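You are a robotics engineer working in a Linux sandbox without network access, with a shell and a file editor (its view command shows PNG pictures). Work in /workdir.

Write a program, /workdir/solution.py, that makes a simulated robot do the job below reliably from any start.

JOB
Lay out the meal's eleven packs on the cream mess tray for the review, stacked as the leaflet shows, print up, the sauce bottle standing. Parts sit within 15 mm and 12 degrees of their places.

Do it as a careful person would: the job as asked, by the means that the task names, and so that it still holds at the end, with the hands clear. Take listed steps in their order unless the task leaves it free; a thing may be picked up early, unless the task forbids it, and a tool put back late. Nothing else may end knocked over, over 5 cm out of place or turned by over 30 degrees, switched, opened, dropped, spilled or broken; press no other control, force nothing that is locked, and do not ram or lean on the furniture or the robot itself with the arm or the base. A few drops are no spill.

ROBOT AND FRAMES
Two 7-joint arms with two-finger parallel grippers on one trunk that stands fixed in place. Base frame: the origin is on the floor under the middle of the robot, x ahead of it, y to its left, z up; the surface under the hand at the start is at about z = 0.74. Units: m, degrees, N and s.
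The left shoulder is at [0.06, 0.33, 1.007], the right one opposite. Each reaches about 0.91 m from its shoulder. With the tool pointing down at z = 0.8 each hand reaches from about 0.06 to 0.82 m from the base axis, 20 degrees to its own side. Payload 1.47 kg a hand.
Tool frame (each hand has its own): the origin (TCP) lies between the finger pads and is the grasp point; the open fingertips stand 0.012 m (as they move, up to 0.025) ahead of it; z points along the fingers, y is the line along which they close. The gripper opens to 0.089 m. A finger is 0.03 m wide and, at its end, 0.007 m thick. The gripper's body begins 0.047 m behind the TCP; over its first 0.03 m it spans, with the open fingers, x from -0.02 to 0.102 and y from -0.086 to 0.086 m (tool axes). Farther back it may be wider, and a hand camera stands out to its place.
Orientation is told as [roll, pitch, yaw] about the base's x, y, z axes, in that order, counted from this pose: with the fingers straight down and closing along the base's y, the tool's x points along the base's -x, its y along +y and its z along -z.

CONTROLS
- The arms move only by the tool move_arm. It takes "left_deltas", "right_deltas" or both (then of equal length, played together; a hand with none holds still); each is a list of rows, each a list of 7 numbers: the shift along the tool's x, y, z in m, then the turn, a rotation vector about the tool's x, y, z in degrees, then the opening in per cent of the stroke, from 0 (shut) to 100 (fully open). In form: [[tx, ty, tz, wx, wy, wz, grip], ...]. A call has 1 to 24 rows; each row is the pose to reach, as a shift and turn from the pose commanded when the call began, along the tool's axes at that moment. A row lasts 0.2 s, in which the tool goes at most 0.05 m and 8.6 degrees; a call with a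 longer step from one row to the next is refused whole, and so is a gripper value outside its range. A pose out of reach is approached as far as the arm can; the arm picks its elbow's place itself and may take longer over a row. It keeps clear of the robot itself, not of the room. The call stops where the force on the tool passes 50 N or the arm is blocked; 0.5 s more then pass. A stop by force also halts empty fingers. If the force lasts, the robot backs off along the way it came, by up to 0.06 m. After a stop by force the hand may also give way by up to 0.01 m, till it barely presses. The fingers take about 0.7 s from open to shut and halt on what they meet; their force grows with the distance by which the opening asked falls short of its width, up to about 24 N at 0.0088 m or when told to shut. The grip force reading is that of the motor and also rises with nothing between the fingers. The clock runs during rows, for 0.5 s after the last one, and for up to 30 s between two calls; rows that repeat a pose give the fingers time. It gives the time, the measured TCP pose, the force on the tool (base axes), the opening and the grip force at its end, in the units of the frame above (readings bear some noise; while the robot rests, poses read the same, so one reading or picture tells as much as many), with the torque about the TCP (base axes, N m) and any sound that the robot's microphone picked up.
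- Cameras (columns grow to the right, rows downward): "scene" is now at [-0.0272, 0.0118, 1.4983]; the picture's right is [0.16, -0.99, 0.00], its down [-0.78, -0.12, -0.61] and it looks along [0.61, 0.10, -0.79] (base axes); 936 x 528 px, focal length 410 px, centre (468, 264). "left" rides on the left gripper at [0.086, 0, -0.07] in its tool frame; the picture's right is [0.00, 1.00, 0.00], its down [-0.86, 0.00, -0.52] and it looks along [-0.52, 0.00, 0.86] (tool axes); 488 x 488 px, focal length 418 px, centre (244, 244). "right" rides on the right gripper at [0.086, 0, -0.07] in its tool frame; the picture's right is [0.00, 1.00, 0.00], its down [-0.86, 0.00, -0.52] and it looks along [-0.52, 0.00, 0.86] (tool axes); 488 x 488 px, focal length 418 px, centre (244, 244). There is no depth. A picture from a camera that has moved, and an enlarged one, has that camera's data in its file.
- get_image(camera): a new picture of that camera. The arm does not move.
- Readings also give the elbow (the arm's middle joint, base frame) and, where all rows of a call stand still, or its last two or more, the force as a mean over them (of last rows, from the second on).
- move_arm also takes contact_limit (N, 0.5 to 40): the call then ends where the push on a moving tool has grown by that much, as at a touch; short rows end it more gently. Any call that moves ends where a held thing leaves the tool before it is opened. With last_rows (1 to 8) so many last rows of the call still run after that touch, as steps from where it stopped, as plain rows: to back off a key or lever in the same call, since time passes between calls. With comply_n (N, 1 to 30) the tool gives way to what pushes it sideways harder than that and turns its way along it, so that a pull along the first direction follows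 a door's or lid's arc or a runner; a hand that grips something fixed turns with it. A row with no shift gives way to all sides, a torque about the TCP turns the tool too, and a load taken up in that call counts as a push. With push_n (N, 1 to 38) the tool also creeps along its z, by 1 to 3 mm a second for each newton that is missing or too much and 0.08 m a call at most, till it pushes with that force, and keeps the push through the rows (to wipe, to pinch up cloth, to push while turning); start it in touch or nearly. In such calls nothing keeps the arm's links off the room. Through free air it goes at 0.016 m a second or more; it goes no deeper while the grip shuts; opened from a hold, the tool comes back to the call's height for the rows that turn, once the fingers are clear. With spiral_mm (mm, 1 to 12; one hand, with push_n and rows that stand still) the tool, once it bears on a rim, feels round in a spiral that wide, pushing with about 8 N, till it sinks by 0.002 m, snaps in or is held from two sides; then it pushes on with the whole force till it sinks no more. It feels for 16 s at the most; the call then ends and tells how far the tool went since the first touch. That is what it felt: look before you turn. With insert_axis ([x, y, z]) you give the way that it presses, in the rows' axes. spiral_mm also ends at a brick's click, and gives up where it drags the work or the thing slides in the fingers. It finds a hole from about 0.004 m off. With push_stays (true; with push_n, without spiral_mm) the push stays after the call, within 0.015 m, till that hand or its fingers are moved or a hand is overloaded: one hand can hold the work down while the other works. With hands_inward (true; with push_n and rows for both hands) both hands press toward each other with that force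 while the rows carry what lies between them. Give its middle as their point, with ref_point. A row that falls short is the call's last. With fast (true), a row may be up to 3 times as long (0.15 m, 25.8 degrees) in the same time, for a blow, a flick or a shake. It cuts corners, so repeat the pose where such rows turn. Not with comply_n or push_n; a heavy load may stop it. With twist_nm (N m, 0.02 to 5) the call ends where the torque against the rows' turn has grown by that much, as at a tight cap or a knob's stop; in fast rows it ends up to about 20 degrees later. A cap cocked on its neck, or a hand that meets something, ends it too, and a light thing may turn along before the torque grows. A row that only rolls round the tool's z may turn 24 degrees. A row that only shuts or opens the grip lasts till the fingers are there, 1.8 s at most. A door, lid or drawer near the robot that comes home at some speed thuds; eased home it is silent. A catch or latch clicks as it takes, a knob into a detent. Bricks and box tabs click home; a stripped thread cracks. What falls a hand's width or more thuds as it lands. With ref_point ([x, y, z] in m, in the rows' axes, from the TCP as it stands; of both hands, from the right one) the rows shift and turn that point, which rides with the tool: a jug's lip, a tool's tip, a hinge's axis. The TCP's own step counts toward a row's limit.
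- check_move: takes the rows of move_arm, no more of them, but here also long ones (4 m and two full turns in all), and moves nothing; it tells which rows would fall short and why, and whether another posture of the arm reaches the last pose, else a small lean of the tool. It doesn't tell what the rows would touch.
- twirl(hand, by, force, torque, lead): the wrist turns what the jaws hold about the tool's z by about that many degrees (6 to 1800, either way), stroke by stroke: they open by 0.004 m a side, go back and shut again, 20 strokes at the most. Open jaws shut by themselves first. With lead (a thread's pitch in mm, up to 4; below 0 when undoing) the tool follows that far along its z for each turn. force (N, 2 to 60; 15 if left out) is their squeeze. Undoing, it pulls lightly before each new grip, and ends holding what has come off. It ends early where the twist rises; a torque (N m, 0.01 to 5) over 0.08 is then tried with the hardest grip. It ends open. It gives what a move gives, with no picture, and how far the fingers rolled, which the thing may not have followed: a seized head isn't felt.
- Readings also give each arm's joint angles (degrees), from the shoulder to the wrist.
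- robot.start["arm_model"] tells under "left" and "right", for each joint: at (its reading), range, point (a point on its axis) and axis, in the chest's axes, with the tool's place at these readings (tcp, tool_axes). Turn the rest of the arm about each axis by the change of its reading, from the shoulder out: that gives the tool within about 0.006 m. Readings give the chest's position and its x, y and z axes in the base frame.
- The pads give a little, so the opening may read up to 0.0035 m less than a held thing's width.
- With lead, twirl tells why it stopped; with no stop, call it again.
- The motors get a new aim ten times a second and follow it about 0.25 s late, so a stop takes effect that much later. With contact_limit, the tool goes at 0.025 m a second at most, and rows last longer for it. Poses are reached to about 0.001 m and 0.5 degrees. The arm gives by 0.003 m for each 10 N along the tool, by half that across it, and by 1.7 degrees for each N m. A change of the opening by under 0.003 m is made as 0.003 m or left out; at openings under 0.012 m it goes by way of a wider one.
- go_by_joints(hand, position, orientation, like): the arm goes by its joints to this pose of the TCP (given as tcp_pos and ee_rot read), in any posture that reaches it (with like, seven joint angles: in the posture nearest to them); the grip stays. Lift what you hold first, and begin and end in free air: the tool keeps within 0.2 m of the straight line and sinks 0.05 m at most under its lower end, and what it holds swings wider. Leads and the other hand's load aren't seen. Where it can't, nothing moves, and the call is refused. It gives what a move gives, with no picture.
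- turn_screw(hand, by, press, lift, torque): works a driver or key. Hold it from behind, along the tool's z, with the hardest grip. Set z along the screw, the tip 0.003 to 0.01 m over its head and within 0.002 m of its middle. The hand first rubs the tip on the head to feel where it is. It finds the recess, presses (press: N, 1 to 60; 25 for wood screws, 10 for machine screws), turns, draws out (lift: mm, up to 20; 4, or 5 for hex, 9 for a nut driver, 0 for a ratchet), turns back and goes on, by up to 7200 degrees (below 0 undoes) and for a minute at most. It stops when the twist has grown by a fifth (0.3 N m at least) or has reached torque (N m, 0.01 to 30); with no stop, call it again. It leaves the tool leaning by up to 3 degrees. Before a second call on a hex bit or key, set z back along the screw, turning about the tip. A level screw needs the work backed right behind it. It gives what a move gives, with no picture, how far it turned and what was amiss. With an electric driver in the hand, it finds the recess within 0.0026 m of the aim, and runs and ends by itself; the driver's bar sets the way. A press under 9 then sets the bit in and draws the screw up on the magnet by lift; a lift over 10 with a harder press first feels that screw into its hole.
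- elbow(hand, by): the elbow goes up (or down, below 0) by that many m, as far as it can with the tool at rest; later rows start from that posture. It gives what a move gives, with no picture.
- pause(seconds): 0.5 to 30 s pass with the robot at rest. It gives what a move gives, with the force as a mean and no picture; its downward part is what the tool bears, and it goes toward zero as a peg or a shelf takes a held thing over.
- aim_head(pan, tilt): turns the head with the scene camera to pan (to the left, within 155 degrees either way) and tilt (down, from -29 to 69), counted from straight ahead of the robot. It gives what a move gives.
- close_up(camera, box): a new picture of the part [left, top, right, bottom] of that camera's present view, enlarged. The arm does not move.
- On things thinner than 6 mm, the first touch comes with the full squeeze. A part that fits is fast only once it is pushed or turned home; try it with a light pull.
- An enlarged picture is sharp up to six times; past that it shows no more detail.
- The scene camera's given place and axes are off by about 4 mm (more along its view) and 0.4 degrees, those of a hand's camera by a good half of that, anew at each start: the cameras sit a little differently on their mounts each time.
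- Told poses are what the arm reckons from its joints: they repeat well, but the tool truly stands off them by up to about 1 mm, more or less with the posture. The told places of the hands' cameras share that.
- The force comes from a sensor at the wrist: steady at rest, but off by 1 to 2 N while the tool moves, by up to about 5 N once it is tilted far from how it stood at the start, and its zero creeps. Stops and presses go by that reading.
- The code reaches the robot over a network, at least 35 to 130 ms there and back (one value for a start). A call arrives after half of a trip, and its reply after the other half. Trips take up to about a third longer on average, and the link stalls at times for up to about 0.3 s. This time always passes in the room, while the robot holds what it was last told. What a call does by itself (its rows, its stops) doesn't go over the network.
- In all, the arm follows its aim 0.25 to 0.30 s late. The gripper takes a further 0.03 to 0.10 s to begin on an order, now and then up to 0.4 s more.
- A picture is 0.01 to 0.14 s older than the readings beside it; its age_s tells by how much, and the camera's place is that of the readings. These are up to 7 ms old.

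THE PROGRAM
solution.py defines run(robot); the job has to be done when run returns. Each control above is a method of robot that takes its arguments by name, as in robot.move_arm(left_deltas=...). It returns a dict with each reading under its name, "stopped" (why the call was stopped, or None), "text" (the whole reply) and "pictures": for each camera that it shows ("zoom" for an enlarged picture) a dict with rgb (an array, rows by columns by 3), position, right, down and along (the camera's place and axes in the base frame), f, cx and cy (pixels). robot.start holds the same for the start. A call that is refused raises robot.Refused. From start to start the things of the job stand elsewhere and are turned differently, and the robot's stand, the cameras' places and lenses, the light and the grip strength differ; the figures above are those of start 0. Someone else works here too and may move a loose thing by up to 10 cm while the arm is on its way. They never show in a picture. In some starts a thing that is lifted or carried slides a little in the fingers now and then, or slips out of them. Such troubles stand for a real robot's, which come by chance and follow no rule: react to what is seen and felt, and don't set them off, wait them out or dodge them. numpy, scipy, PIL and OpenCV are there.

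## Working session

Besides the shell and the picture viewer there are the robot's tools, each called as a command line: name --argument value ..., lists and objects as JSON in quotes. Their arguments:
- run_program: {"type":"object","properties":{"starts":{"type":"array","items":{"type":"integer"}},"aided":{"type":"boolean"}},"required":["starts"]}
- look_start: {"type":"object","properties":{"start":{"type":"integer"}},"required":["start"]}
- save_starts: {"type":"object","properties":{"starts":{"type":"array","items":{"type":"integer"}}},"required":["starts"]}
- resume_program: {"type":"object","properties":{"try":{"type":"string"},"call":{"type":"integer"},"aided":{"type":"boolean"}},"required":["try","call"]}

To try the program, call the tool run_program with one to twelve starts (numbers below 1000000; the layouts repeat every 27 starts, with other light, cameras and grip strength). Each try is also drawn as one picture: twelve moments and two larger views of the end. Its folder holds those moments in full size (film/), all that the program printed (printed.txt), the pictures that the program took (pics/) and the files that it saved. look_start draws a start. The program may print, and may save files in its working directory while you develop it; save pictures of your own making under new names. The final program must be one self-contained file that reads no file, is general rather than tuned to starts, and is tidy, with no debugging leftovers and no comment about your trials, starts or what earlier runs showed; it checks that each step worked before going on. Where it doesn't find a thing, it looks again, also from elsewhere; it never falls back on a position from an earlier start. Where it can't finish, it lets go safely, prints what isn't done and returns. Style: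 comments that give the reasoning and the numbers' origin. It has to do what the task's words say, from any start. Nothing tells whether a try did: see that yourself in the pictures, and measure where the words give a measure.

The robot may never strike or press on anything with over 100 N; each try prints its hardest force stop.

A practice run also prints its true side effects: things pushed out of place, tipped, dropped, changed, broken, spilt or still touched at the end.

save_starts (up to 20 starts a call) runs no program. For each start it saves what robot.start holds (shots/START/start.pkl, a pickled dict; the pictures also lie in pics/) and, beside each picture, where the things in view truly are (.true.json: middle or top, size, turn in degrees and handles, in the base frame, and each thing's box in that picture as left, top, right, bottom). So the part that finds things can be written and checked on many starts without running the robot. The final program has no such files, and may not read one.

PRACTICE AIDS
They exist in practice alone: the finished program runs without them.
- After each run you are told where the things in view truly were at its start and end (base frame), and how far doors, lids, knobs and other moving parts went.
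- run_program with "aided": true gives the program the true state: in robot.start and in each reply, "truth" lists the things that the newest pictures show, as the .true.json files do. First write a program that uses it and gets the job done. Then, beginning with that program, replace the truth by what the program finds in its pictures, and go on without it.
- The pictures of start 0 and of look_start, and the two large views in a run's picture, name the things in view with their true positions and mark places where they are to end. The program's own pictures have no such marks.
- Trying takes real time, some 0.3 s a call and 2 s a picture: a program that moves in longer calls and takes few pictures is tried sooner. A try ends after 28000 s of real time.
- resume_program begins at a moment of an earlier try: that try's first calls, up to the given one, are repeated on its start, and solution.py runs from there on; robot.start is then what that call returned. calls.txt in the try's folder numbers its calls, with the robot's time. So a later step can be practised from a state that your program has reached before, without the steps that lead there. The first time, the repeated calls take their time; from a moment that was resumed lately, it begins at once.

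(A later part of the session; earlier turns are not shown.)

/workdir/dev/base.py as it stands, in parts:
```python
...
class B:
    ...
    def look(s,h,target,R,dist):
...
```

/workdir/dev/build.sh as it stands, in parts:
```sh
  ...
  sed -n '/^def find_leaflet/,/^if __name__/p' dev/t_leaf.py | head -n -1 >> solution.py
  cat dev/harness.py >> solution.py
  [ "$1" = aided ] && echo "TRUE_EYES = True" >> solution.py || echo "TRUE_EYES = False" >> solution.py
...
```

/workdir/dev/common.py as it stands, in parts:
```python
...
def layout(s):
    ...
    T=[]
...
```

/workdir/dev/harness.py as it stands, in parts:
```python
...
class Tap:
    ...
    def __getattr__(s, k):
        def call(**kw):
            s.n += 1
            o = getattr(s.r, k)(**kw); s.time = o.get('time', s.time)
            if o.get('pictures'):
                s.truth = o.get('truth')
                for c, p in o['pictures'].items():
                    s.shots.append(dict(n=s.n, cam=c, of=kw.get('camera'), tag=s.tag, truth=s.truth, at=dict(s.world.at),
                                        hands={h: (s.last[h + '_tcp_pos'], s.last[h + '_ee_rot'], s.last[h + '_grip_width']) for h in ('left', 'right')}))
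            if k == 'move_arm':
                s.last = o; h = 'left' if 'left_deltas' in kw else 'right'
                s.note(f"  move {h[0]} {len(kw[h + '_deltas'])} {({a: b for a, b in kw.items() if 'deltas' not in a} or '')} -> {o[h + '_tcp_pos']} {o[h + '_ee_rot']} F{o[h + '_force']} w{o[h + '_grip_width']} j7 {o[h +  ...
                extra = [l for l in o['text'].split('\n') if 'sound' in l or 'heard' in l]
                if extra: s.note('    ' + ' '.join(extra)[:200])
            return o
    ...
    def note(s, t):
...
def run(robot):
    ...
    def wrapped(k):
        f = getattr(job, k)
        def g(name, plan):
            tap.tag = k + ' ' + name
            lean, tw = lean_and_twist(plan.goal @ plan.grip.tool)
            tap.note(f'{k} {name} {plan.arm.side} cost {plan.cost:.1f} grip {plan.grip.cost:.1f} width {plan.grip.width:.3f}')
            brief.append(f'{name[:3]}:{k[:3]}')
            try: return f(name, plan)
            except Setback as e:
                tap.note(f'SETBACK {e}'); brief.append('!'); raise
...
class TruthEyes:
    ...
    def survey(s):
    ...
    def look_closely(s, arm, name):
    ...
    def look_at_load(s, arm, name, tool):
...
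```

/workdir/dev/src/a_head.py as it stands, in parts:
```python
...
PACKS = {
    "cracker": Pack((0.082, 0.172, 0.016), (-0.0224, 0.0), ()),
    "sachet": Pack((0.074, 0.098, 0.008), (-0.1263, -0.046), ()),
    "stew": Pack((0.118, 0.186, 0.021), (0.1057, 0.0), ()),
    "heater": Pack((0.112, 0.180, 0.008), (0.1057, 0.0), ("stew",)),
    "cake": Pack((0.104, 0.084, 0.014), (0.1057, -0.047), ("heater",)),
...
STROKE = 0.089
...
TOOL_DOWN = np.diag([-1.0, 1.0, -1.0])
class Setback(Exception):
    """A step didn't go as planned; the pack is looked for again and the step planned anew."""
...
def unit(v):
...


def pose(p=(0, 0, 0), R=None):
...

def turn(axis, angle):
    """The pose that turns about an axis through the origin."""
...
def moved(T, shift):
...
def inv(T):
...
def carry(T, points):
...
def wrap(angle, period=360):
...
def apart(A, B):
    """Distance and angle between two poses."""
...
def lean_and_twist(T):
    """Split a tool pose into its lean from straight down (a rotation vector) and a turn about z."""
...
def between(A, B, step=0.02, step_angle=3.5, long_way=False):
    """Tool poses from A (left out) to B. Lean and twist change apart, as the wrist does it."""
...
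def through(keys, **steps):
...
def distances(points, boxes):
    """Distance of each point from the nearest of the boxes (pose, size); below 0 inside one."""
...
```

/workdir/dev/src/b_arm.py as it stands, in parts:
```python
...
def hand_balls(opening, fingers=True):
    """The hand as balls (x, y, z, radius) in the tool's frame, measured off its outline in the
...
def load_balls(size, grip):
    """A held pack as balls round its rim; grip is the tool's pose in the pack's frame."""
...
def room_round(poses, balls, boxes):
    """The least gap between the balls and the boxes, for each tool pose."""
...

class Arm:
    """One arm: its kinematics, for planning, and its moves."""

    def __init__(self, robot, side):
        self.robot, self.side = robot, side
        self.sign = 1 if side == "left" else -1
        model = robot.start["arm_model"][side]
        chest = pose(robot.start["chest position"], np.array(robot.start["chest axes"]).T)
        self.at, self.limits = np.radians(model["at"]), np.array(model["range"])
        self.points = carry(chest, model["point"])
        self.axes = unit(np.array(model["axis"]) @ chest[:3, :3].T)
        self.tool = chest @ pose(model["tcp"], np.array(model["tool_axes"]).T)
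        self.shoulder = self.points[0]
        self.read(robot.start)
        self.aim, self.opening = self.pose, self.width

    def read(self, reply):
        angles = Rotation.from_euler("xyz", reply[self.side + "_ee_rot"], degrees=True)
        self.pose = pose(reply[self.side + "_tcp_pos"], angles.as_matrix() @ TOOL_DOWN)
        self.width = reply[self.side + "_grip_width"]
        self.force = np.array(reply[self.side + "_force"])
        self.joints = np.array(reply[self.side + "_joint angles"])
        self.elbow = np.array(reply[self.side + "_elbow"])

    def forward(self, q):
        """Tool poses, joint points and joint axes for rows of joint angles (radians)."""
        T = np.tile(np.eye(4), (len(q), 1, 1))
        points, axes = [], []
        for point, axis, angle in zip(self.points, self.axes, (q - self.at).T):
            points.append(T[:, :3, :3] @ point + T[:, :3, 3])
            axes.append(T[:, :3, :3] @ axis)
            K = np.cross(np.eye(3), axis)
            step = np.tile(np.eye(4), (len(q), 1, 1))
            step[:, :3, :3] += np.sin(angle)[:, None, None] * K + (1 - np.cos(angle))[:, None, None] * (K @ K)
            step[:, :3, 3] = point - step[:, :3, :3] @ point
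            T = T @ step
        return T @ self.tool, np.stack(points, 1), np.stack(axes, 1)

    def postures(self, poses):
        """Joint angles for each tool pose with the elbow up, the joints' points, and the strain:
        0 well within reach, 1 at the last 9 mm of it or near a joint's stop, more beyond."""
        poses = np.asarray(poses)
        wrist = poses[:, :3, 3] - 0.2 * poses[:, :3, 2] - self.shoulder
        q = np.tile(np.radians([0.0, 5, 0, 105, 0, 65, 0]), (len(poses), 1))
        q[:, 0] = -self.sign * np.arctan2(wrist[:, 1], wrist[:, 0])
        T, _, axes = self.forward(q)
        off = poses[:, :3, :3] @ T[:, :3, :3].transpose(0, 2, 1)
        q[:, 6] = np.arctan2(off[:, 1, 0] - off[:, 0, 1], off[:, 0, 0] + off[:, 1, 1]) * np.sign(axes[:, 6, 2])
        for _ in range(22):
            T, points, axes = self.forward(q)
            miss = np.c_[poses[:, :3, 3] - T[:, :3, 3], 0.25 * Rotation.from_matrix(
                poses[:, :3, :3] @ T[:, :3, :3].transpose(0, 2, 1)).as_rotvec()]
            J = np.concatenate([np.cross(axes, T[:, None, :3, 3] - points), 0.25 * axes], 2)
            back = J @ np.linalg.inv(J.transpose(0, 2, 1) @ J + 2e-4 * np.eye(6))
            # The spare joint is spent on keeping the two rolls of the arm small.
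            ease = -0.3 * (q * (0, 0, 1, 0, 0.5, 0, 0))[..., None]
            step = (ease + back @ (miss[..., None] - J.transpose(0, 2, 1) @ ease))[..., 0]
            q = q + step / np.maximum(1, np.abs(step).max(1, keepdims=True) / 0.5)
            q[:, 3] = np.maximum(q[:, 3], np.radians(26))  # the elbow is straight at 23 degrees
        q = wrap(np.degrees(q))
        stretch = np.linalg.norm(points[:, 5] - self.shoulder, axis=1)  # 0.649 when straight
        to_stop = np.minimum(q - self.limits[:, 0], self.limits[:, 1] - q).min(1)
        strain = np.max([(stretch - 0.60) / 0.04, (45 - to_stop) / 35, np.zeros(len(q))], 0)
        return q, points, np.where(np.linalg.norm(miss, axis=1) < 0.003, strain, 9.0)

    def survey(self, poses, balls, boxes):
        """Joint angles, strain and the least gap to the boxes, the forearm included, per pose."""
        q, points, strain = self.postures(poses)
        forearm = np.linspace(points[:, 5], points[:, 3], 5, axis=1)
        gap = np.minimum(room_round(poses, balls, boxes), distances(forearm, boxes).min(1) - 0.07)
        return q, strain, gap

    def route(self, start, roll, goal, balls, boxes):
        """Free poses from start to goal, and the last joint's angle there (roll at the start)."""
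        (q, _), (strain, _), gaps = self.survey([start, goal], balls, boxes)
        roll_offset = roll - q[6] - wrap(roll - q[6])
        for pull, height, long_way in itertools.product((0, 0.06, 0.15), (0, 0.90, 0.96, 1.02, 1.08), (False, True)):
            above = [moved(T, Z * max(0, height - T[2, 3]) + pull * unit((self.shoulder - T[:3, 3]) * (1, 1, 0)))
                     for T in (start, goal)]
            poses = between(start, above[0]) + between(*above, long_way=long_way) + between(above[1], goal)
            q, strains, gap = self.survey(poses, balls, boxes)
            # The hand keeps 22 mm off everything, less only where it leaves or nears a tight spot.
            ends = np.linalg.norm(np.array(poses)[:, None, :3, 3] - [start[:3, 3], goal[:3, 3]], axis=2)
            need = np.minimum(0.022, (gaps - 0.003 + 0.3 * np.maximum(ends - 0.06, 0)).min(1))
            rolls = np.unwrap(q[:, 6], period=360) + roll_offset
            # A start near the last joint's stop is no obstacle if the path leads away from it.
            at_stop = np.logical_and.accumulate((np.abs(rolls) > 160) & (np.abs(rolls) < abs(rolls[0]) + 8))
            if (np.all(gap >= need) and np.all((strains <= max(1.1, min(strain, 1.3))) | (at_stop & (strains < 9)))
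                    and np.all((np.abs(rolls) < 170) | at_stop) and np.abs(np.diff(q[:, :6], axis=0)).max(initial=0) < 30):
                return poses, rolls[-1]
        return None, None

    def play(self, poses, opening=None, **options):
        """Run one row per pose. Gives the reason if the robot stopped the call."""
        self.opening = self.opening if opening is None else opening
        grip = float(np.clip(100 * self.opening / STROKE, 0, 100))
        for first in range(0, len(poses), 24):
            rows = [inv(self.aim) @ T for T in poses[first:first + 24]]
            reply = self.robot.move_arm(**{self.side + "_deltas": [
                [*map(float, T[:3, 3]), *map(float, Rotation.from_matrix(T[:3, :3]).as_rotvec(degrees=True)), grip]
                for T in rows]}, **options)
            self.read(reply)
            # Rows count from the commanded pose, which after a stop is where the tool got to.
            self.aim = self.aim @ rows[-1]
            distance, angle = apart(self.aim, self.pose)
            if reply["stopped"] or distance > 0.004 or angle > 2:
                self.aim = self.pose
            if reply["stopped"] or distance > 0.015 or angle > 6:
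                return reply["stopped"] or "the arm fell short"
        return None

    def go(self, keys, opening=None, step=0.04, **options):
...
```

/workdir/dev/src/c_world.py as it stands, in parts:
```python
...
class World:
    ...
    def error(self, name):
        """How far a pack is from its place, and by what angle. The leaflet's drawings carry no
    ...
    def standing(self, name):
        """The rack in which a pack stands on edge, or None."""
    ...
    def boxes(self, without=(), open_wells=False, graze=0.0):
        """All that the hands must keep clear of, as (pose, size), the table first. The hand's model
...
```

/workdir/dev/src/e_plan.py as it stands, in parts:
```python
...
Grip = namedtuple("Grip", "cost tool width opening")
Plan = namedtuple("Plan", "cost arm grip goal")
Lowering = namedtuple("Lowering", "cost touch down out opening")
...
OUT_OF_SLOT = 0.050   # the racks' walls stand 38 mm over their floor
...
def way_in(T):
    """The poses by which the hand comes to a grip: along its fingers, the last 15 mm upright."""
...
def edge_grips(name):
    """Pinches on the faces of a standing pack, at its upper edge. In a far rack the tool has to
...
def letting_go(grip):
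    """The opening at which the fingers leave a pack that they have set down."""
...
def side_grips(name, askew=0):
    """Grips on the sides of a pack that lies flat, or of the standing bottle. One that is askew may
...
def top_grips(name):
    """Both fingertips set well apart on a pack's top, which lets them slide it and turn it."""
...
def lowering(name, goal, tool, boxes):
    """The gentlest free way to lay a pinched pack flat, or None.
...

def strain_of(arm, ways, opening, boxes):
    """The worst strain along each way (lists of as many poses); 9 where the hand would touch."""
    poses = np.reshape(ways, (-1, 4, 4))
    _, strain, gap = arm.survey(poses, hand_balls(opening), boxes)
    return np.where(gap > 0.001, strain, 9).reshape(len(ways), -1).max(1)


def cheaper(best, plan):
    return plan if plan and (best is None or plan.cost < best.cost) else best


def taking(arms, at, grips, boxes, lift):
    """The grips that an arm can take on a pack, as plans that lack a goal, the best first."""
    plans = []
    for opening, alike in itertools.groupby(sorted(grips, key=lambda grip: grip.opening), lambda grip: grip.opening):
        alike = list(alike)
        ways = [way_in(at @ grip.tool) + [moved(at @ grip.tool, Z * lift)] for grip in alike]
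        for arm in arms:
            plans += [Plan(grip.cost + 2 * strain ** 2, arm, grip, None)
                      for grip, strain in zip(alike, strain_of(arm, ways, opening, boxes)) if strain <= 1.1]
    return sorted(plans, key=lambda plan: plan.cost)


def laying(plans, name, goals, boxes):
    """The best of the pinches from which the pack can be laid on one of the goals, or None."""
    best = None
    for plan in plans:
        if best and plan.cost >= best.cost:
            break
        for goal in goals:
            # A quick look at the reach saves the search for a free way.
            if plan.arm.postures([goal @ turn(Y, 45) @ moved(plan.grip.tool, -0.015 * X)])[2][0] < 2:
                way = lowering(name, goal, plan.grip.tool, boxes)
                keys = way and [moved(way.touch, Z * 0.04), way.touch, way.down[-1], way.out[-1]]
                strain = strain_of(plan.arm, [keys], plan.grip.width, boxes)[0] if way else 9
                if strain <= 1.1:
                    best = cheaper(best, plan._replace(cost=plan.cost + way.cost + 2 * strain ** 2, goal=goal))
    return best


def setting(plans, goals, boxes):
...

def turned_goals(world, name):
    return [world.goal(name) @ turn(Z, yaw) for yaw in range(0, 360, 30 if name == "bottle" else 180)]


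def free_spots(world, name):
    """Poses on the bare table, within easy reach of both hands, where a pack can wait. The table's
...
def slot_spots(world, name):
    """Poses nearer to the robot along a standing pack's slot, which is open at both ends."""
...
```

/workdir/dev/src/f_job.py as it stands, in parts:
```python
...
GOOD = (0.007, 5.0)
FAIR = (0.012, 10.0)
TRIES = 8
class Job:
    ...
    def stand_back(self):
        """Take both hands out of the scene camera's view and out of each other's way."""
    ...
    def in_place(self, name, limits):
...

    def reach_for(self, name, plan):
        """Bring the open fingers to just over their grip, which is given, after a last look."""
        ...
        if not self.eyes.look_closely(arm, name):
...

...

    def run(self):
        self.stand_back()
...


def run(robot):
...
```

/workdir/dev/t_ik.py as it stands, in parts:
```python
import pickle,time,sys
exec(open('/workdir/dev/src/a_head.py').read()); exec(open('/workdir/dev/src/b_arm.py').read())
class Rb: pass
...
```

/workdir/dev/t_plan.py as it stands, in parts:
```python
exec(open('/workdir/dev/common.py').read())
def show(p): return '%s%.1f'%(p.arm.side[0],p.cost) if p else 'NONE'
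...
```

```bash
cd /workdir; cut -c1-200 runs/012_start1/log.txt | head -24
```

```text
1 t5.5   move l 24  -> [0.3342, 0.4993, 1.044] [0.2, 0.0, 162.3] F[0.2, -0.2, -0.1] w0.0887 j7 -41.8  
2 t7.3   move l 6  -> [0.3194, 0.5605, 1.0403] [0.0, 0.0, -159.9] F[0.0, -0.3, -0.2] w0.0887 j7 -15.1  
3 t12.8   move r 24  -> [0.3495, -0.492, 1.0318] [0.0, 0.2, -161.9] F[0.2, -0.3, -0.3] w0.0887 j7 -20.8  
4 t14.7   move r 6  -> [0.3201, -0.5598, 1.0395] [-0.2, 0.2, 160.2] F[0.6, -0.5, -1.0] w0.0887 j7 2.7  
8 t15.8 lay cracker left cost 0.9 grip 0.0 width 0.016
9 t20.8   move l 12  -> [0.6364, 0.284, 0.9149] [-0.1, -0.1, 161.3] F[0.1, -0.3, -0.2] w0.0381 j7 -12.3  
11 t25.3   move l 5 {'contact_limit': 4} -> [0.6361, 0.2838, 0.8446] [-0.1, -0.1, 161.3] F[0.1, -0.4, -0.1] w0.0381 j7 -11.8  
12 t26.7   move l 4 {'contact_limit': 3.0} -> [0.6364, 0.2836, 0.8288] [-0.1, -0.2, 161.3] F[0.2, -0.4, -0.1] w0.0381 j7 -11.6  
13 t28.2   move l 2  -> [0.6366, 0.2834, 0.8293] [-0.1, -0.1, 160.8] F[0.1, -0.4, 0.2] w0.0122 j7 -12.1  
14 t29.6   move l 4  -> [0.6363, 0.2833, 0.8793] [-0.1, -0.2, 160.8] F[0.3, -0.2, -1.1] w0.0122 j7 -12.5  
14 t29.6 SETBACK no free path
15 t32.9   move l 1  -> [0.6363, 0.2836, 0.9088] [-0.1, -0.2, 160.8] F[0.0, -0.3, -0.8] w0.0122 j7 -12.7  
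16 t37.0   move l 13  -> [0.3204, 0.5603, 1.0397] [-0.1, 0.0, -160.1] F[0.1, -0.5, -1.0] w0.0122 j7 -14.8  
18 t37.0 RESULT cracker(366 -523 250/90)
18 t37.0 lay cracker left cost 0.0 grip 0.0 width 0.016
19 t43.5   move l 22  -> [0.3206, 0.5601, 1.1242] [0.0, 0.0, -18.9] F[0.1, -0.3, -0.1] w0.0377 j7 117.4  
19 t43.5     heard: thud, thud
20 t43.5 SETBACK it has been moved
21 t44.4   move l 1  -> [0.3202, 0.56, 1.154] [0.0, 0.0, -18.9] F[0.2, -0.4, 0.0] w0.0377 j7 117.5  
22 t49.5   move l 22  -> [0.319, 0.5608, 1.0403] [-0.3, -0.1, -159.9] F[0.0, -0.3, -0.1] w0.0377 j7 -14.9  
24 t49.5 RESULT cracker(327 -778 -743/180)
24 t49.5 lay sachet left cost 0.0 grip 0.0 width 0.008
25 t55.1   move l 13  -> [0.6204, 0.2393, 0.906] [-0.1, 0.1, 161.1] F[0.4, -0.3, 0.0] w0.0296 j7 -7.1  
27 t59.6   move l 5 {'contact_limit': 4} -> [0.621, 0.2379, 0.8362] [-0.1, 0.1, 161.1] F[0.1, -0.4, -0.1] w0.0296 j7 -6.2  
```

```bash
cd /workdir; cat > dev/t_dry.py <<'E'
"""Dry run of the whole job on a kinematic stand-in."""
exec(open('/workdir/dev/common.py').read())
import traceback
class Fake:
    def __init__(s,start): s.start=start; s.state=dict(start); s.calls=0; s.rows=0; s.arms=None; s.grip=.016; s.expect=None; s.worst=0
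    def move_arm(s,left_deltas=None,right_deltas=None,**kw):
        h='left' if left_deltas else 'right'; rows=left_deltas or right_deltas; arm=s.arms[h]; s.calls+=1; s.rows+=len(rows)
        P=[arm.aim@pose(r[:3],Rotation.from_rotvec(r[3:6],degrees=True).as_matrix()) for r in rows]
        for A,B in zip([arm.aim]+P,P):
            d,a=apart(A,B); assert d<=.05 and a<=8.6,(d,a)
        q,_,st=arm.postures([arm.aim]+P); j7=np.unwrap(q[:,6],period=360); j7+=360*np.round((arm.joints[6]-j7[0])/360)
        if np.abs(j7[-1])>175.5: print('J7!',j7[-1].round())
        s.worst=max(s.worst,st[-1])
        T=P[-1]; o=s.state; o[h+'_tcp_pos']=list(T[:3,3]); o[h+'_ee_rot']=list(Rotation.from_matrix(T[:3,:3]@TOOL_DOWN).as_euler('xyz',degrees=True))
        o[h+'_joint angles']=[*q[-1,:6],j7[-1]]; w=rows[-1][6]*.00089; o[h+'_grip_width']=w if w>0 else s.grip
        o['stopped']='touch' if kw.get('contact_limit') and s.expect else None
        return o
class Eyes:
    def __init__(s,*a): pass
    def __getattr__(s,k): return lambda *a,**k: True
def dry(s,jog=None):
    r,w=layout(s); f=Fake(r.start); job=Job(f); job.world.at.update(w.at); f.arms={a.side:a for a in job.arms}; out=[]
    if jog: jog(job.world)
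    for k in ('lay','shift','set_down','slide'):
        def g(name,plan,k=k,fn=getattr(job,k)):
            f.grip=min(plan.grip.width,.085); out.append('%s:%s%s%.1f'%(name[:3],'' if k in('lay','set_down') else k+'-',plan.arm.side[0],plan.cost)); return fn(name,plan)
        setattr(job,k,g)
    t0=time.time()
    try: job.run()
    except Exception: print(traceback.format_exc()[-600:])
    print(s,' '.join(out),f.calls,f.rows,'%.1f %.0fs'%(f.worst,time.time()-t0),flush=True)
if __name__=='__main__':
    for s in (map(int,sys.argv[1:]) if sys.argv[1:] else range(27)): dry(s)
E
python3 - <<'E'
exec(open('/workdir/dev/common.py').read())
r,w=layout(1); arms=[Arm(r,'left'),Arm(r,'right')]; n='cracker'; B=w.boxes(without=(n,))
p=laying(taking(arms,w.at[n],edge_grips(n),B,OUT_OF_SLOT),n,turned_goals(w,n),B); way=lowering(n,p.goal,p.grip.tool,B)
a=p.arm; st=moved(w.at[n]@p.grip.tool,Z*.05); g=moved(way.touch,Z*.04); balls=np.r_[hand_balls(.012),load_balls(PACKS[n].size,p.grip.tool)]
print(a.survey([st,g],balls,B))
ab=[moved(T,Z*max(0,.96-T[2,3])) for T in (st,g)]
P=between(st,ab[0])+between(*ab)+between(ab[1],g); q,s,gap=a.survey(P,balls,B); print(q[:,6].round(),s.round(1),(gap*1e3).round())
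E
```

```text
(array([[   4.625,   25.583,   -0.   ,   97.636,   -0.   ,   56.785,  -14.347],
       [  43.562,   17.405,   -2.66 ,  124.58 , -104.947,   16.112, -147.121]]), array([0.   , 0.489]), array([0.01 , 0.026]))
[ -14.  -14.  -14.  -14.  -14.  -11.   -8.   -5.   -2.    1.    4.    7.   10.   14.   17.   20.   24.   27.   31.   35.   38.   42.   46.   50.   55.   59.   64.   69.
   74.   79.   85.   91.   97.  103.  110.  117.  125.  132.  139.  147.  154.  161.  168.  175. -179. -172. -166. -159. -153. -147.] [0.  0.  0.  0.  0.  0.  0.  0.  0.  0.  0.  0.  0.  0.  0.  0.  0.  0.  0.  0.  0.  0.  0.  0.  0.  0.  0.  0.  0.  0.  0.  0.  0.  0.  0.  0.  0.  0.1 0.3 0.5 0.7 0.9
 1.1 1.3 1.4 1.2 1.  0.8 0.7 0.5] [ 26.  36.  44.  55.  68.  61.  56.  53.  51.  50.  51.  54.  58.  63.  67.  71.  75.  79.  83.  87.  92.  96. 100. 104. 105. 105. 106. 107. 108. 109. 110. 112. 114.
 115. 117. 119. 122. 124. 127. 129. 132. 135. 138. 139. 122. 103.  84.  64.  45.  26.]
```

```bash
cd /workdir; python3 - <<'E'
exec(open('/workdir/dev/common.py').read())
r,w=layout(1); arms=[Arm(r,'left'),Arm(r,'right')]; n='cracker'; B=w.boxes(without=(n,))
p=laying(taking(arms,w.at[n],edge_grips(n),B,OUT_OF_SLOT),n,turned_goals(w,n),B); way=lowering(n,p.goal,p.grip.tool,B)
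a=p.arm; st=moved(w.at[n]@p.grip.tool,Z*.05); g=moved(way.touch,Z*.04); balls=np.r_[hand_balls(.012),load_balls(PACKS[n].size,p.grip.tool)]
print(a.limits.T, g)
for hh in (.9,.96):
  ab=[moved(T,Z*max(0,hh-T[2,3])) for T in (st,g)]
  P=between(st,ab[0])+between(*ab,long_way=True)+between(ab[1],g); q,s,gap=a.survey(P,balls,B); print(q[::6,4:].round().T,s[::6].round(1),(gap*1e3).round()[::6])
E
grep -h "joint" runs/008_start0/calls.txt | head -2
```

```text
[[-175. -116. -175.   -3. -175.  -95. -175.]
 [ 175.  118.  175.  181.  175.  178.  175.]] [[ 0.309  0.672  0.672  0.487]
 [ 0.951 -0.219 -0.219 -0.044]
 [ 0.     0.707 -0.707  0.845]
 [ 0.     0.     0.     1.   ]]
[[  -0.    1.    1.    1.    1.    1.   -0.   -3.   -6.  -13.  -22.  -35.  -50.  -65.  -78.  -87.]
 [  58.   55.   50.   45.   40.   35.   30.   25.   20.   16.   12.   10.    9.    9.   11.   15.]
 [ -14.  -28.  -44.  -60.  -75.  -90. -105. -118. -130. -140. -147. -151. -152. -154. -157. -164.]] [0.  0.  0.  0.  0.  0.  0.  0.  0.  0.3 0.5 0.6 0.6 0.7 0.8 1. ] [20.  3. -5. -7. -7. -4.  8. 41. 43. 36. 32. 32. 36. 46. 60. 78.]
[[  -0.    0.    1.    1.    1.    1.    0.   -1.   -3.   -7.  -12.  -19.  -28.  -39.  -51.  -62.  -81.]
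 [  59.   67.   61.   56.   51.   46.   42.   37.   32.   28.   24.   20.   17.   16.   15.   16.   16.]
 [ -14.  -20.  -36.  -52.  -67.  -83.  -98. -112. -125. -138. -149. -158. -165. -171. -176.  179. -172.]] [0.  0.  0.  0.  0.  0.  0.  0.  0.  0.2 0.5 0.8 1.  1.2 1.3 1.4 1.2] [ 26.  62.  56.  53.  52.  54.  60.  74. 101.  99.  93.  91.  93. 100. 112. 129. 103.]
```

```bash
cd /workdir; cut -c1-200 runs/012_start1/log.txt | sed -n 25,45p; tail -3 runs/012_start1/calls.txt | cut -c1-300; cat runs/011_start0/printed.txt | sed -n 6p | cut -c1-700
```

```text
28 t61.0   move l 4 {'contact_limit': 3.0} -> [0.6203, 0.2379, 0.8212] [-0.1, 0.1, 161.1] F[0.2, -0.4, 0.1] w0.0296 j7 -6.0  
29 t62.4   move l 2  -> [0.6204, 0.2379, 0.8214] [-0.1, 0.1, 161.1] F[0.2, -0.4, 0.1] w0.0071 j7 -6.0  
30 t63.8   move l 4  -> [0.6208, 0.2379, 0.8719] [-0.1, 0.1, 161.1] F[0.1, -0.5, -0.2] w0.0071 j7 -6.7  
31 t69.2   move l 23  -> [0.5995, -0.033, 0.8372] [45.3, 0.0, -108.1] F[0.5, -0.4, 0.2] w0.0071 j7 137.9  
32 t69.2 HELD sachet [ 0.2  1.6 -0.2] tilt 0
33 t70.3   move l 2  -> [0.5989, -0.0325, 0.8165] [45.3, 0.0, -108.1] F[0.8, -0.7, 0.8] w0.0071 j7 138.1  
34 t72.5   move l 8 {'contact_limit': 2.0} -> [0.5993, -0.032, 0.7947] [45.3, 0.1, -108.1] F[1.1, -0.6, 1.7] w0.0071 j7 138.2 stopped in row 8 (left hand): the force on the tool changed by as much as 
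35 t73.9   move l 2  -> [0.599, -0.0322, 0.7948] [44.8, -0.1, -108.1] F[0.6, -0.7, 0.7] w0.034 j7 138.1  
36 t77.9   move l 17  -> [0.5677, -0.0224, 0.873] [44.8, -0.1, -108.1] F[0.6, -0.6, 1.2] w0.034 j7 131.6  
34 72.5 s move_arm
35 73.9 s move_arm
36 77.9 s move_arm
{'stopped': None, 'text': 'right hand would fall short: row 1, 2 (row 1: the arm is stretched; short by 0.086 m and 0.0 degrees; no clear posture reaches the last pose from here)', 'right hand would fall short': 'row 1, 2 (row 1: the arm is stretched; short by 0.086 m and 0.0 degrees; no clear posture reaches the last pose from here)', 'truth': [{'name': 'mess tray', 'centre': [0.588, 0.082, 0.749], 'size': [0.38, 0.23, 0.018], 'yaw': -82.0, 'tilt': 0, 'foot_top_z': [0.74, 0.758]}, {'name': 'stew carton', 'centre': [0.513, -0.31, 0.809], 'size': [0.118, 0.186, 0.021], 'yaw': -94.0, 'tilt': 90, 'foot_top_z': [0.75, 0.868]}, {'name': 'heater sleeve', 'centre': [0.516, -0.263, 0.806], 'size': [
```

```bash
cd /workdir; python3 - <<'E'
s=open('dev/src/b_arm.py').read()
# keep the IK for the offline stand-in
a=s.index('class Arm:'); b=s.index('    def survey(self')
open('dev/ik.py','w').write(s[a:b].replace('class Arm:','class IK:'))
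s=s[:a]+'''class Arm:
    """One arm: its reach, its paths and its moves."""

    def __init__(self, robot, side):
        self.robot, self.side = robot, side
        self.sign = 1 if side == "left" else -1
        model = robot.start["arm_model"][side]
        chest = pose(robot.start["chest position"], np.array(robot.start["chest axes"]).T)
        self.shoulder = carry(chest, model["point"][0])
        self.wrist = carry(inv(pose(model["tcp"], np.array(model["tool_axes"]).T)), model["point"][5])
        self.read(robot.start)
        self.aim, self.opening = self.pose, self.width

    def read(self, reply):
        angles = Rotation.from_euler("xyz", reply[self.side + "_ee_rot"], degrees=True)
        self.pose = pose(reply[self.side + "_tcp_pos"], angles.as_matrix() @ TOOL_DOWN)
        self.width = reply[self.side + "_grip_width"]
        self.force = np.array(reply[self.side + "_force"])

    def strain(self, poses):
        """0 for tool poses well within reach, 1 where the wrist is 9 mm short of the 0.649 m that
        the straight arm spans, and likewise where it is folded up near the shoulder."""
        poses = np.asarray(poses)
        span = np.linalg.norm(poses[..., :3, :3] @ self.wrist + poses[..., :3, 3] - self.shoulder, axis=-1)
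        return np.max([(span - 0.60) / 0.04, (0.30 - span) / 0.08, 0 * span], 0)

    def gaps(self, poses, balls, boxes):
        """The least gap to the boxes at each pose. The forearm is taken to run straight toward the
        shoulder, which is the lowest that it gets."""
        poses = np.asarray(poses)
        wrists = poses[:, :3, :3] @ self.wrist + poses[:, :3, 3]
        forearm = np.linspace(wrists, (wrists + self.shoulder) / 2, 4, axis=1)
        return np.minimum(room_round(poses, balls, boxes), distances(forearm, boxes).min(1) - 0.06)

    def routes(self, start, goal, balls, boxes):
        """Free paths from start to goal: the lowest one for either way round that the hand can turn."""
        gaps, strain = self.gaps([start, goal], balls, boxes), max(1.1, *self.strain([start, goal]))
        for long_way in (False, True):
            for pull, height in itertools.product((0, 0.06, 0.15), (0, 0.90, 0.95, 1.0, 1.06)):
                above = [moved(T, Z * max(0, height - T[2, 3]) + pull * unit((self.shoulder - T[:3, 3]) * (1, 1, 0)))
                         for T in (start, goal)]
                poses = between(start, above[0]) + between(*above, long_way=long_way) + between(above[1], goal)
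                # The hand keeps 22 mm off everything, less only where it leaves or nears a tight spot.
                ends = np.linalg.norm(np.array(poses)[:, None, :3, 3] - [start[:3, 3], goal[:3, 3]], axis=2)
                need = np.minimum(0.022, (gaps - 0.003 + 0.3 * np.maximum(ends - 0.06, 0)).min(1))
                if self.strain(poses).max() <= strain + 1e-6 and np.all(self.gaps(poses, balls, boxes) >= need):
                    yield poses[(len(poses) - 1) % 2::2]
                    break

    def rows(self, poses):
        """The argument of move_arm and check_move for these poses."""
        grip = float(np.clip(100 * self.opening / STROKE, 0, 100))
        return {self.side + "_deltas": [
            [*map(float, T[:3, 3]), *map(float, Rotation.from_matrix(T[:3, :3]).as_rotvec(degrees=True)), grip]
            for T in inv(self.aim) @ np.asarray(poses)]}

    def can_follow(self, paths):
        """Ask the robot whether its joints allow these paths in a row, thinned out to 24 poses."""
        keep = [1] * len(paths)
        while sum(keep) < min(24, sum(map(len, paths))):
            keep[int(np.argmax([(len(path) - k) / k for path, k in zip(paths, keep)]))] += 1
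        poses = [path[(i + 1) * len(path) // k - 1] for path, k in zip(paths, keep) for i in range(k)]
        try:
            return "fall short" not in self.robot.check_move(**self.rows(poses))["text"]
        except self.robot.Refused:
            return False

    def play(self, poses, opening=None, **options):
        """Run one row per pose. Gives the reason if the robot stopped the call."""
        self.opening = self.opening if opening is None else opening
        for first in range(0, len(poses), 24):
            reply = self.robot.move_arm(**self.rows(poses[first:first + 24]), **options)
            self.read(reply)
            # Rows count from the commanded pose, which after a stop is where the tool got to.
            self.aim = poses[first:first + 24][-1]
            distance, angle = apart(self.aim, self.pose)
            if reply["stopped"] or distance > 0.004 or angle > 2:
                self.aim = self.pose
            if reply["stopped"] or distance > 0.015 or angle > 6:
                return reply["stopped"] or "the arm fell short"
        return None

    def go(self, keys, opening=None, step=0.045, **options):
        """Move in straight lines through the key poses; a stop is a setback."""
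        stopped = self.play(through([self.aim] + keys, step=step, step_angle=8), opening, **options)
        if stopped:
            raise Setback(stopped)

    def feel(self, goal, force=2.0, step=0.004):
        """Move slowly toward a pose and tell whether the hand met something on the way."""
        return bool(self.play(between(self.aim, goal, step=step), contact_limit=force))

    def set_opening(self, opening):
        self.play([self.aim] * 2, opening)

    def travel(self, goal, boxes, load=None):
        """Go to a pose on a path that keeps the hand and its load clear of the boxes."""
        balls = hand_balls(self.width) if load is None else np.r_[hand_balls(self.width), load]
        for path in self.routes(self.aim, goal, balls, boxes):
            if self.can_follow([path]):
                return self.go(path)
        raise Setback("no free path")


'''
open('dev/src/b_arm.py','w').write(s)

s=open('dev/src/e_plan.py').read()
a=s.index('def strain_of('); b=s.index('def turned_goals(')
s=s[:a]+'''def strain_of(arm, ways, opening, boxes):
    """The worst strain along each way (lists of as many poses); 9 where the hand would touch."""
    ways = np.asarray(ways)
    strain = arm.strain(ways).max(1)
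    near = np.flatnonzero(strain <= 1.1)
    if len(near):
        gaps = arm.gaps(ways[near].reshape(-1, 4, 4), hand_balls(opening), boxes)
        strain[near[gaps.reshape(len(near), -1).min(1) < 0.001]] = 9
    return strain


def taking(arms, at, grips, boxes, lift):
    """The grips that an arm can take on a pack, as plans that lack a goal, the best first."""
    plans = []
    for opening, alike in itertools.groupby(sorted(grips, key=lambda grip: grip.opening), lambda grip: grip.opening):
        alike = list(alike)
        ways = [way_in(at @ grip.tool) + [moved(at @ grip.tool, Z * lift)] for grip in alike]
        for arm in arms:
            plans += [Plan(grip.cost + 2 * strain ** 2 + wrung(arm, way[2]), arm, grip, way, None, None)
                      for grip, way, strain in zip(alike, ways, strain_of(arm, ways, opening, boxes)) if strain <= 1.1]
    return sorted(plans, key=lambda plan: plan.cost)


def wrung(arm, T):
    """A cost for the last joint, which is in mid range when the hand's camera faces outward."""
    out = T[:3, 3] - arm.shoulder
    return 0.5 * (wrap(lean_and_twist(T)[1] + 180 - np.degrees(np.arctan2(out[1], out[0]))) / 180) ** 4


def best_first(plans, goals, finish):
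    """Whole plans in the order of their cost. finish gives the poses at the goal and what they add."""
    ready = []
    for plan in plans:
        while ready and ready[0].cost <= plan.cost:
            yield ready.pop(0)
        for goal in goals:
            cost, put = finish(plan, goal)
            if put:
                ready.append(plan._replace(cost=plan.cost + cost + wrung(plan.arm, put[1]), goal=goal, put=put))
        ready.sort(key=lambda plan: plan.cost)
    yield from ready


def laying(plans, name, goals, boxes):
    """The plans by which a pinched pack can be laid on one of the goals."""
    def finish(plan, goal):
        # A quick look at the reach saves the search for a free way.
        near = plan.arm.strain(goal @ turn(Y, 45) @ moved(plan.grip.tool, -0.015 * X)) < 2
        way = near and lowering(name, goal, plan.grip.tool, boxes)
        put = way and [moved(way.touch, Z * 0.04), way.touch, way.down[-1], way.out[-1]]
        strain = strain_of(plan.arm, [put], plan.grip.width, boxes)[0] if way else 9
        return (way.cost + 2 * strain ** 2, put) if strain <= 1.1 else (0, None)
    return best_first(plans, goals, finish)


def setting(plans, goals, boxes):
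    """The plans by which a pack can be set on one of the goals as it is held."""
    def finish(plan, goal):
        put = way_in(goal @ plan.grip.tool)
        strain = strain_of(plan.arm, [put], letting_go(plan.grip), boxes)[0]
        return (2 * strain ** 2, put) if strain <= 1.1 else (0, None)
    return best_first(plans, goals, finish)


'''+s[b:]
s=s.replace('Plan = namedtuple("Plan", "cost arm grip goal")','# fetch: the hand\'s poses from its stand-off to the grip and the lift; put: those at the goal.\nPlan = namedtuple("Plan", "cost arm grip fetch goal put")')
open('dev/src/e_plan.py','w').write(s)

s=open('dev/src/f_job.py').read()
a=s.index('    def reach_for('); b=s.index('    def run(self)')
s=s[:a]+'''    def rehearse(self, name, plan, carried):
        """Free paths to the pack and on to its goal that the arm's joints allow, or None."""
        world, arm, grip = self.world, plan.arm, plan.grip
        load = np.r_[hand_balls(grip.width), load_balls(PACKS[name].size, grip.tool)]
        onward = arm.routes(plan.fetch[-1], plan.put[0], load, world.boxes(without=(name,))) if carried else [[plan.put[-1]]]
        hand = np.r_[hand_balls(arm.width), hand_balls(grip.opening)]
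        for there, over in itertools.product(arm.routes(arm.aim, plan.fetch[0], hand, world.boxes()), onward):
            if arm.can_follow([there, plan.fetch[2:3], over] + [[T] for T in plan.put[1:]]):
                return there, over
        return None

    def reach_for(self, name, plan, there):
        """Bring the open fingers to just over their grip, which is given, after a last look."""
        world, arm, planned = self.world, plan.arm, self.world.at[name]
        arm.go(there, plan.grip.opening)
        if not self.eyes.look_closely(arm, name):
            raise Setback("it isn't where it was")
        distance, angle = apart(planned, world.at[name])
        if distance > 0.012 or angle > 8:
            raise Setback("it has been moved")
        arm.go(way_in(world.at[name] @ plan.grip.tool)[:2], step=0.02, contact_limit=4)
        return world.at[name] @ plan.grip.tool

    def take(self, name, plan, there):
        """Grip a pack. If the fingers don't shut to its width, they leave it as it is."""
        arm, grip = plan.arm, plan.grip
        tool = self.reach_for(name, plan, there)
        if arm.feel(tool, 3.0) and apart(arm.pose, tool)[0] > 0.003:
            raise Setback("the fingers met something")
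        arm.set_opening(0.0)
        if not 0.004 < arm.width < grip.width + 0.004:
            arm.set_opening(grip.opening)
            raise Setback("the grip missed")
        return arm.width

    def fetch(self, name, plan, there, over):
        """Take a pack and bring it to over its goal."""
        arm = plan.arm
        width = self.take(name, plan, there)
        for path, step in (([moved(arm.aim, plan.fetch[3][:3, 3] - plan.fetch[2][:3, 3])], 0.012), (over, 0.045)):
            arm.go(path, step=step)
            if arm.width < width - 0.003:
                raise Setback("it slipped out of the fingers")
        self.eyes.look_at_load(arm, name, plan.grip.tool)

    def lay(self, name, plan, there, over):
        """Take a pack from its rack and lay it flat."""
        world, arm = self.world, plan.arm
        way = lowering(name, plan.goal, plan.grip.tool, world.boxes(without=(name,)))
        self.fetch(name, plan, there, over)
        arm.go([moved(way.touch, Z * 0.02)], step=0.01)
        arm.feel(moved(way.touch, -Z * 0.010))
        arm.set_opening(way.opening)
        world.at[name] = plan.goal
        arm.go(way.down + way.out, step=0.02)

    def set_down(self, name, plan, there, over):
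        """Take a pack by its sides and set it on its goal."""
        arm = plan.arm
        self.fetch(name, plan, there, over)
        arm.go(plan.put[1:2], step=0.02)
        arm.feel(moved(plan.put[2], -Z * 0.006), 1.5, step=0.002)
        arm.set_opening(letting_go(plan.grip))
        self.world.at[name] = plan.goal
        arm.go(way_in(arm.aim)[1::-1], step=0.015)

    def shift(self, name, plan, there, over):
        """Draw a standing pack along its slot."""
        arm, start = plan.arm, self.world.at[name]
        self.take(name, plan, there)
        arm.go([moved(arm.aim, plan.goal[:3, 3] - start[:3, 3])], step=0.01)
        arm.set_opening(plan.grip.opening)
        self.world.at[name] = plan.goal
        arm.go(way_in(arm.aim)[1::-1])

    def slide(self, name, plan, there, over):
        """Press the fingertips on a pack and slide it home. They hold it better than what it lies
        on does (friction near 1 against 0.33), and that in turn lies firmer on its own support."""
        world, arm = self.world, plan.arm
        tool = self.reach_for(name, plan, there)
        if not arm.feel(moved(tool, -Z * 0.008), 3.0, step=0.002):
            raise Setback("the fingertips found nothing")
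        goal = plan.goal @ plan.grip.tool
        goal[2, 3] = arm.aim[2, 3]
        arm.play(between(arm.aim, goal, step=0.003, step_angle=2), push_n=4)
        world.at[name] = plan.goal
        arm.go(way_in(arm.aim)[1::-1], step=0.015)

    def from_rack(self, name):
        """Moves for a standing pack as (action, plans), the most direct first."""
        world, boxes, goals = self.world, self.world.boxes(without=(name,)), turned_goals(self.world, name)
        pinches = taking(self.arms, world.at[name], edge_grips(name), boxes, OUT_OF_SLOT)
        yield self.lay, itertools.takewhile(lambda plan: plan.cost < 4.5, laying(pinches, name, goals, boxes))
        yield self.shift, setting(pinches, slot_spots(world, name)[:1], boxes)
        yield self.lay, laying(pinches, name, goals, boxes)
        if min(PACKS[name].size[:2]) < STROKE - 0.004:
            yield self.lay, laying(pinches, name, free_spots(world, name), boxes)

    def from_flat(self, name):
        """Moves for a pack that lies print up as (action, plans), the most direct first."""
        world, at = self.world, self.world.at[name]
        boxes, goals = world.boxes(without=(name,), open_wells=True), turned_goals(world, name)
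        if min(PACKS[name].size[:2]) > 0.07 and world.error(name)[0] < 0.05:
            goal = min(goals, key=lambda goal: apart(goal, at)[1])
            yield self.slide, setting(taking(self.arms, at, top_grips(name), boxes, 0.03), [goal], boxes)
        grips = taking(self.arms, at, side_grips(name), boxes, 0.03)
        yield self.set_down, setting(grips, goals, boxes)
        # Where the fingers have no room beside its place, the pack is let go from the rim's height.
        yield self.set_down, setting(grips[:40], [moved(goal, Z * 0.014) for goal in goals], boxes)
        for graze in (0, 0.007):
            boxes = world.boxes(without=(name,), open_wells=True, graze=graze)
            yield self.set_down, setting(taking(self.arms, at, side_grips(name, 30), boxes, 0.03), free_spots(world, name), boxes)

    def next_move(self, name):
        for action, plans in self.from_rack(name) if self.world.standing(name) else self.from_flat(name):
            for plan in itertools.islice(plans, 16):
                paths = self.rehearse(name, plan, action in (self.lay, self.set_down))
                if paths:
                    return action, plan, paths
        return None, None, None

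    def place(self, name):
        """Work on a pack till it is seen to lie in its place."""
        for attempt in range(TRIES):
            if self.in_place(name, GOOD if attempt < 4 else FAIR):
                return True
            action, plan, paths = self.next_move(name)
            if action is None:
                break
            try:
                action(name, plan, *paths)
            except Setback as setback:
                print(f"{name}: {setback}")
                plan.arm.go([moved(plan.arm.aim, Z * 0.03)])
            self.stand_back()
            self.eyes.survey()
        return self.in_place(name, FAIR)

'''+s[b:]
open('dev/src/f_job.py','w').write(s)

s=open('dev/harness.py').read()
s=s.replace("def g(name, plan):","def g(name, plan, *a):").replace("return f(name, plan)","return f(name, plan, *a)")
s=s.replace("""            if k == 'move_arm':""","""            if k == 'check_move' and 'short' in o['text']: s.note('  check ' + o['text'][:160])
            if k == 'move_arm':""")
s=s.replace("j7 {o[h + '_joint angles'][6]}","j {[round(v) for v in o[h + '_joint angles'][4:]]}")
open('dev/harness.py','w').write(s)

s=open('dev/t_dry.py').read()
s=s.replace("import traceback","import traceback\nexec(open('/workdir/dev/ik.py').read())")
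a=s.index('class Fake'); b=s.index('class Eyes')
s=s[:a]+'''class Fake:
    Refused=KeyError
    def __init__(s,start): s.start=start; s.state=dict(start); s.calls=0; s.rows=0; s.arms=None; s.grip=.016; s.expect=None; s.worst=0; s.checks=0; s.ik={h:IK(s,h) for h in ('left','right')}
    def poses(s,left_deltas,right_deltas):
        h='left' if left_deltas else 'right'; rows=left_deltas or right_deltas; arm=s.arms[h]
        return h,rows,arm,[arm.aim@pose(r[:3],Rotation.from_rotvec(r[3:6],degrees=True).as_matrix()) for r in rows]
    def j7(s,h,P):
        q,_,st=s.ik[h].postures(P); j7=np.unwrap(q[:,6]+q[:,4]*(np.abs(q[:,5])<25)*.5,period=360); j7+=360*np.round((s.state[h+'_joint angles'][6]-j7[0])/360); return j7,st
    def check_move(s,left_deltas=None,right_deltas=None):
        h,rows,arm,P=s.poses(left_deltas,right_deltas); s.checks+=1; assert len(rows)<=24
        j7,st=s.j7(h,[arm.aim]+P)
        return dict(text='fall short' if np.abs(j7[2:]).max(initial=0)>195 or st.max()>8 else 'ok')
    def move_arm(s,left_deltas=None,right_deltas=None,**kw):
        h,rows,arm,P=s.poses(left_deltas,right_deltas); s.calls+=1; s.rows+=len(rows)
        for A,B in zip([arm.aim]+P,P):
            d,a=apart(A,B); assert d<=.05 and a<=8.6,(d,a)
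        j7,st=s.j7(h,[arm.aim]+P)
        T=P[-1]; o=s.state; o[h+'_tcp_pos']=list(T[:3,3]); o[h+'_ee_rot']=list(Rotation.from_matrix(T[:3,:3]@TOOL_DOWN).as_euler('xyz',degrees=True))
        o[h+'_joint angles']=[0]*6+[j7[-1]]; w=rows[-1][6]*.00089; o[h+'_grip_width']=w if w>0 else s.grip
        o['stopped']='touch' if kw.get('contact_limit') and s.expect else None
        return o
'''+s[b:]
s=s.replace("def g(name,plan,k=k","def g(name,plan,*a,k=k").replace("fn(name,plan)","fn(name,plan,*a)").replace("f.calls,f.rows,'%.1f %.0fs'%(f.worst,time.time()-t0)","f.calls,f.checks,'%.0fs'%(time.time()-t0)")
s=s.replace("'%s:%s%s%.1f'%(name[:3],","'%s%s%s%.1f'%(name[:2]+':',")
open('dev/t_dry.py','w').write(s)
E
export OMP_NUM_THREADS=1 OPENBLAS_NUM_THREADS=1; (python3 dev/t_dry.py $(seq 0 2 26) > dev/v/p0.txt 2>&1 &  python3 dev/t_dry.py $(seq 1 2 26) > dev/v/p1.txt 2>&1; wait); cat dev/v/p0.txt dev/v/p1.txt | cut -c1-200
```

```text
0 cr:l0.6 sa:l0.7 st:r3.3 he:r3.2 ca:l0.2 ra:r0.6 su:r0.7 ma:l8.0 ma:l0.6 mi:l0.3 ja:l1.1 bo:l0.5 158 40 16s
2 cr:l0.4 sa:l0.4 st:r0.3 he:r0.3 ca:r0.2 ra:r0.8 su:r0.2 ma:l0.8 mi:l0.3 ja:l3.5 ja:r0.9 bo:l5.2 155 35 9s
4 cr:l0.5 sa:l0.4 st:r0.6 he:r0.5 ca:r0.2 ra:r2.1 su:r0.5 ma:l1.7 mi:l0.9 ja:l0.9 bo:l0.4 148 39 8s
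6 cr:l0.9 sa:l0.6 st:r3.7 he:r3.8 ca:r3.5 ra:r1.6 su:r0.8 ma:l3.1 mi:l4.7 mi:l0.5 ja:l1.4 bo:l0.8 152 33 17s
8 cr:l0.2 sa:l0.8 st:r0.3 he:r0.4 ca:r0.1 ra:r0.5 su:r0.4 ma:l1.0 mi:l8.9 mi:r0.6 ja:l1.1 bo:l0.8 151 37 11s
Not done: bottle
10 cr:l0.5 sa:l0.5 st:r1.2 he:r0.9 ca:r0.8 ra:r1.1 su:r0.9 ma:l1.3 mi:l0.6 ja:l0.9 124 28 8s
12 cr:l0.5 sa:l0.4 st:r1.8 he:r1.8 ca:r0.8 ra:shift-r2.2 ra:r2.1 su:r1.8 ma:l0.8 mi:l5.7 ja:l1.0 bo:l0.4 146 35 10s
14 cr:l0.9 sa:l0.9 st:r0.5 he:r0.5 ca:r0.3 ra:r2.0 su:r0.7 ma:l3.1 mi:l3.1 ja:l9.1 ja:r1.1 bo:l3.8 153 36 9s
16 cr:l0.5 sa:l0.5 st:r0.2 he:r0.1 ca:r0.1 ra:r0.3 su:r0.1 ma:l0.8 mi:l1.3 ja:l1.2 bo:l0.6 139 35 8s
18 cr:l3.2 sa:l2.4 st:r0.3 he:r0.2 ca:r0.0 ra:r0.4 su:r0.0 ma:l5.7 mi:l2.3 ja:l1.4 bo:l0.4 138 33 10s
20 cr:l0.1 sa:l0.1 st:r0.7 he:r0.6 ca:r0.4 ra:r2.0 su:r0.6 ma:l2.6 mi:l0.8 ja:l0.9 bo:l6.5 141 37 8s
22 cr:l0.5 sa:l0.5 st:r0.2 he:r0.2 ca:r0.2 ra:l2.1 su:r1.0 ma:l0.9 mi:l0.3 ja:l0.8 bo:l0.6 136 34 10s
24 cr:l1.0 sa:l0.8 st:r1.2 he:r1.2 ca:r0.9 ra:l4.3 su:r1.3 ma:l0.9 mi:l0.5 ja:l6.0 ja:l1.1 bo:l1.8 147 35 9s
26 cr:l1.5 sa:l1.5 st:r1.1 he:r1.1 ca:r0.5 ra:r1.4 su:r0.5 ma:l2.7 mi:l0.4 ja:l1.1 bo:l0.5 151 33 9s
1 cr:l0.4 sa:l0.4 st:r0.4 he:r0.4 ca:r0.3 ra:r0.5 su:r0.4 ma:l1.7 mi:r0.5 ja:l1.1 bo:l1.3 143 39 10s
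3 cr:l0.5 sa:l0.5 st:r1.3 he:r1.2 ca:r0.5 ra:r2.1 su:r1.3 ma:l1.1 mi:l0.6 ja:l0.8 bo:l4.6 149 36 9s
5 cr:l1.7 sa:l2.5 st:r1.1 he:r0.4 ca:r0.4 ra:r1.2 su:r0.4 ma:l10.2 ma:l2.2 mi:l0.6 ja:l2.0 ja:l1.1 bo:l3.6 157 36 9s
7 cr:l0.3 sa:l0.4 st:r0.1 he:r0.1 ca:r0.1 ra:r0.2 su:r0.1 ma:l3.5 mi:l3.3 ja:l1.1 bo:l0.7 147 39 8s
9 cr:l0.8 sa:l0.3 st:r3.5 he:r3.3 ca:r1.0 ra:r0.7 su:r0.6 ma:l1.6 mi:l0.3 ja:l1.1 bo:l0.5 132 29 13s
11 cr:l0.4 sa:l0.3 st:r0.1 he:r0.1 ca:r0.1 ra:r0.3 su:r0.1 ma:l2.0 mi:l0.6 ja:l0.8 bo:l3.1 147 39 10s
13 cr:l0.7 sa:l0.7 st:r1.4 he:r1.5 ca:r0.4 ra:r0.9 su:r0.9 ma:l0.9 mi:r0.4 ja:l1.8 bo:l3.2 143 36 10s
15 cr:l0.4 sa:l0.3 st:r0.6 he:r0.5 ca:r0.2 ra:r1.1 su:r0.4 ma:l5.2 mi:l0.6 ja:l1.0 bo:l0.8 138 28 9s
17 cr:l0.6 sa:l0.6 st:r4.1 he:r3.7 ca:r1.7 ra:r2.5 su:r1.7 ma:l0.7 mi:l6.4 mi:r0.5 ja:l1.3 bo:l5.2 157 30 11s
cracker: the fingertips found nothing
cracker: the fingertips found nothing
cracker: the fingertips found nothing
cracker: the fingertips found nothing
cracker: the fingertips found nothing
cracker: the fingertips found nothing
Not done: cracker
Not done: mints
Not done: jam
19 cr:l1.3 cr:r1.5 cr:slide-r0.1 cr:slide-r0.1 cr:slide-r0.1 cr:slide-r0.1 cr:slide-r0.1 cr:slide-r0.1 sa:shift-l1.6 sa:l6.1 st:r0.4 he:r0.5 ca:r0.5 ra:r1.3 su:r0.5 ma:l5.5 ma:r1.4 mi:r0.7 mi:r0.9 mi:
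21 cr:l0.7 sa:l1.2 st:r1.8 he:r1.8 ca:r0.3 ra:r0.8 su:r0.8 ma:l3.6 mi:l0.6 ja:l1.3 bo:l1.0 137 30 10s
23 cr:l0.5 sa:l0.5 st:r0.5 he:r0.5 ca:r1.2 ra:r0.7 su:r0.5 ma:l1.4 mi:l0.6 ja:l2.9 bo:l1.0 138 43 8s
25 cr:l0.6 sa:l1.6 st:r1.8 he:r1.7 ca:r1.6 ra:r0.7 su:r0.7 ma:l0.9 mi:l6.3 mi:r1.0 ja:l1.4 bo:l1.0 166 44 10s
```

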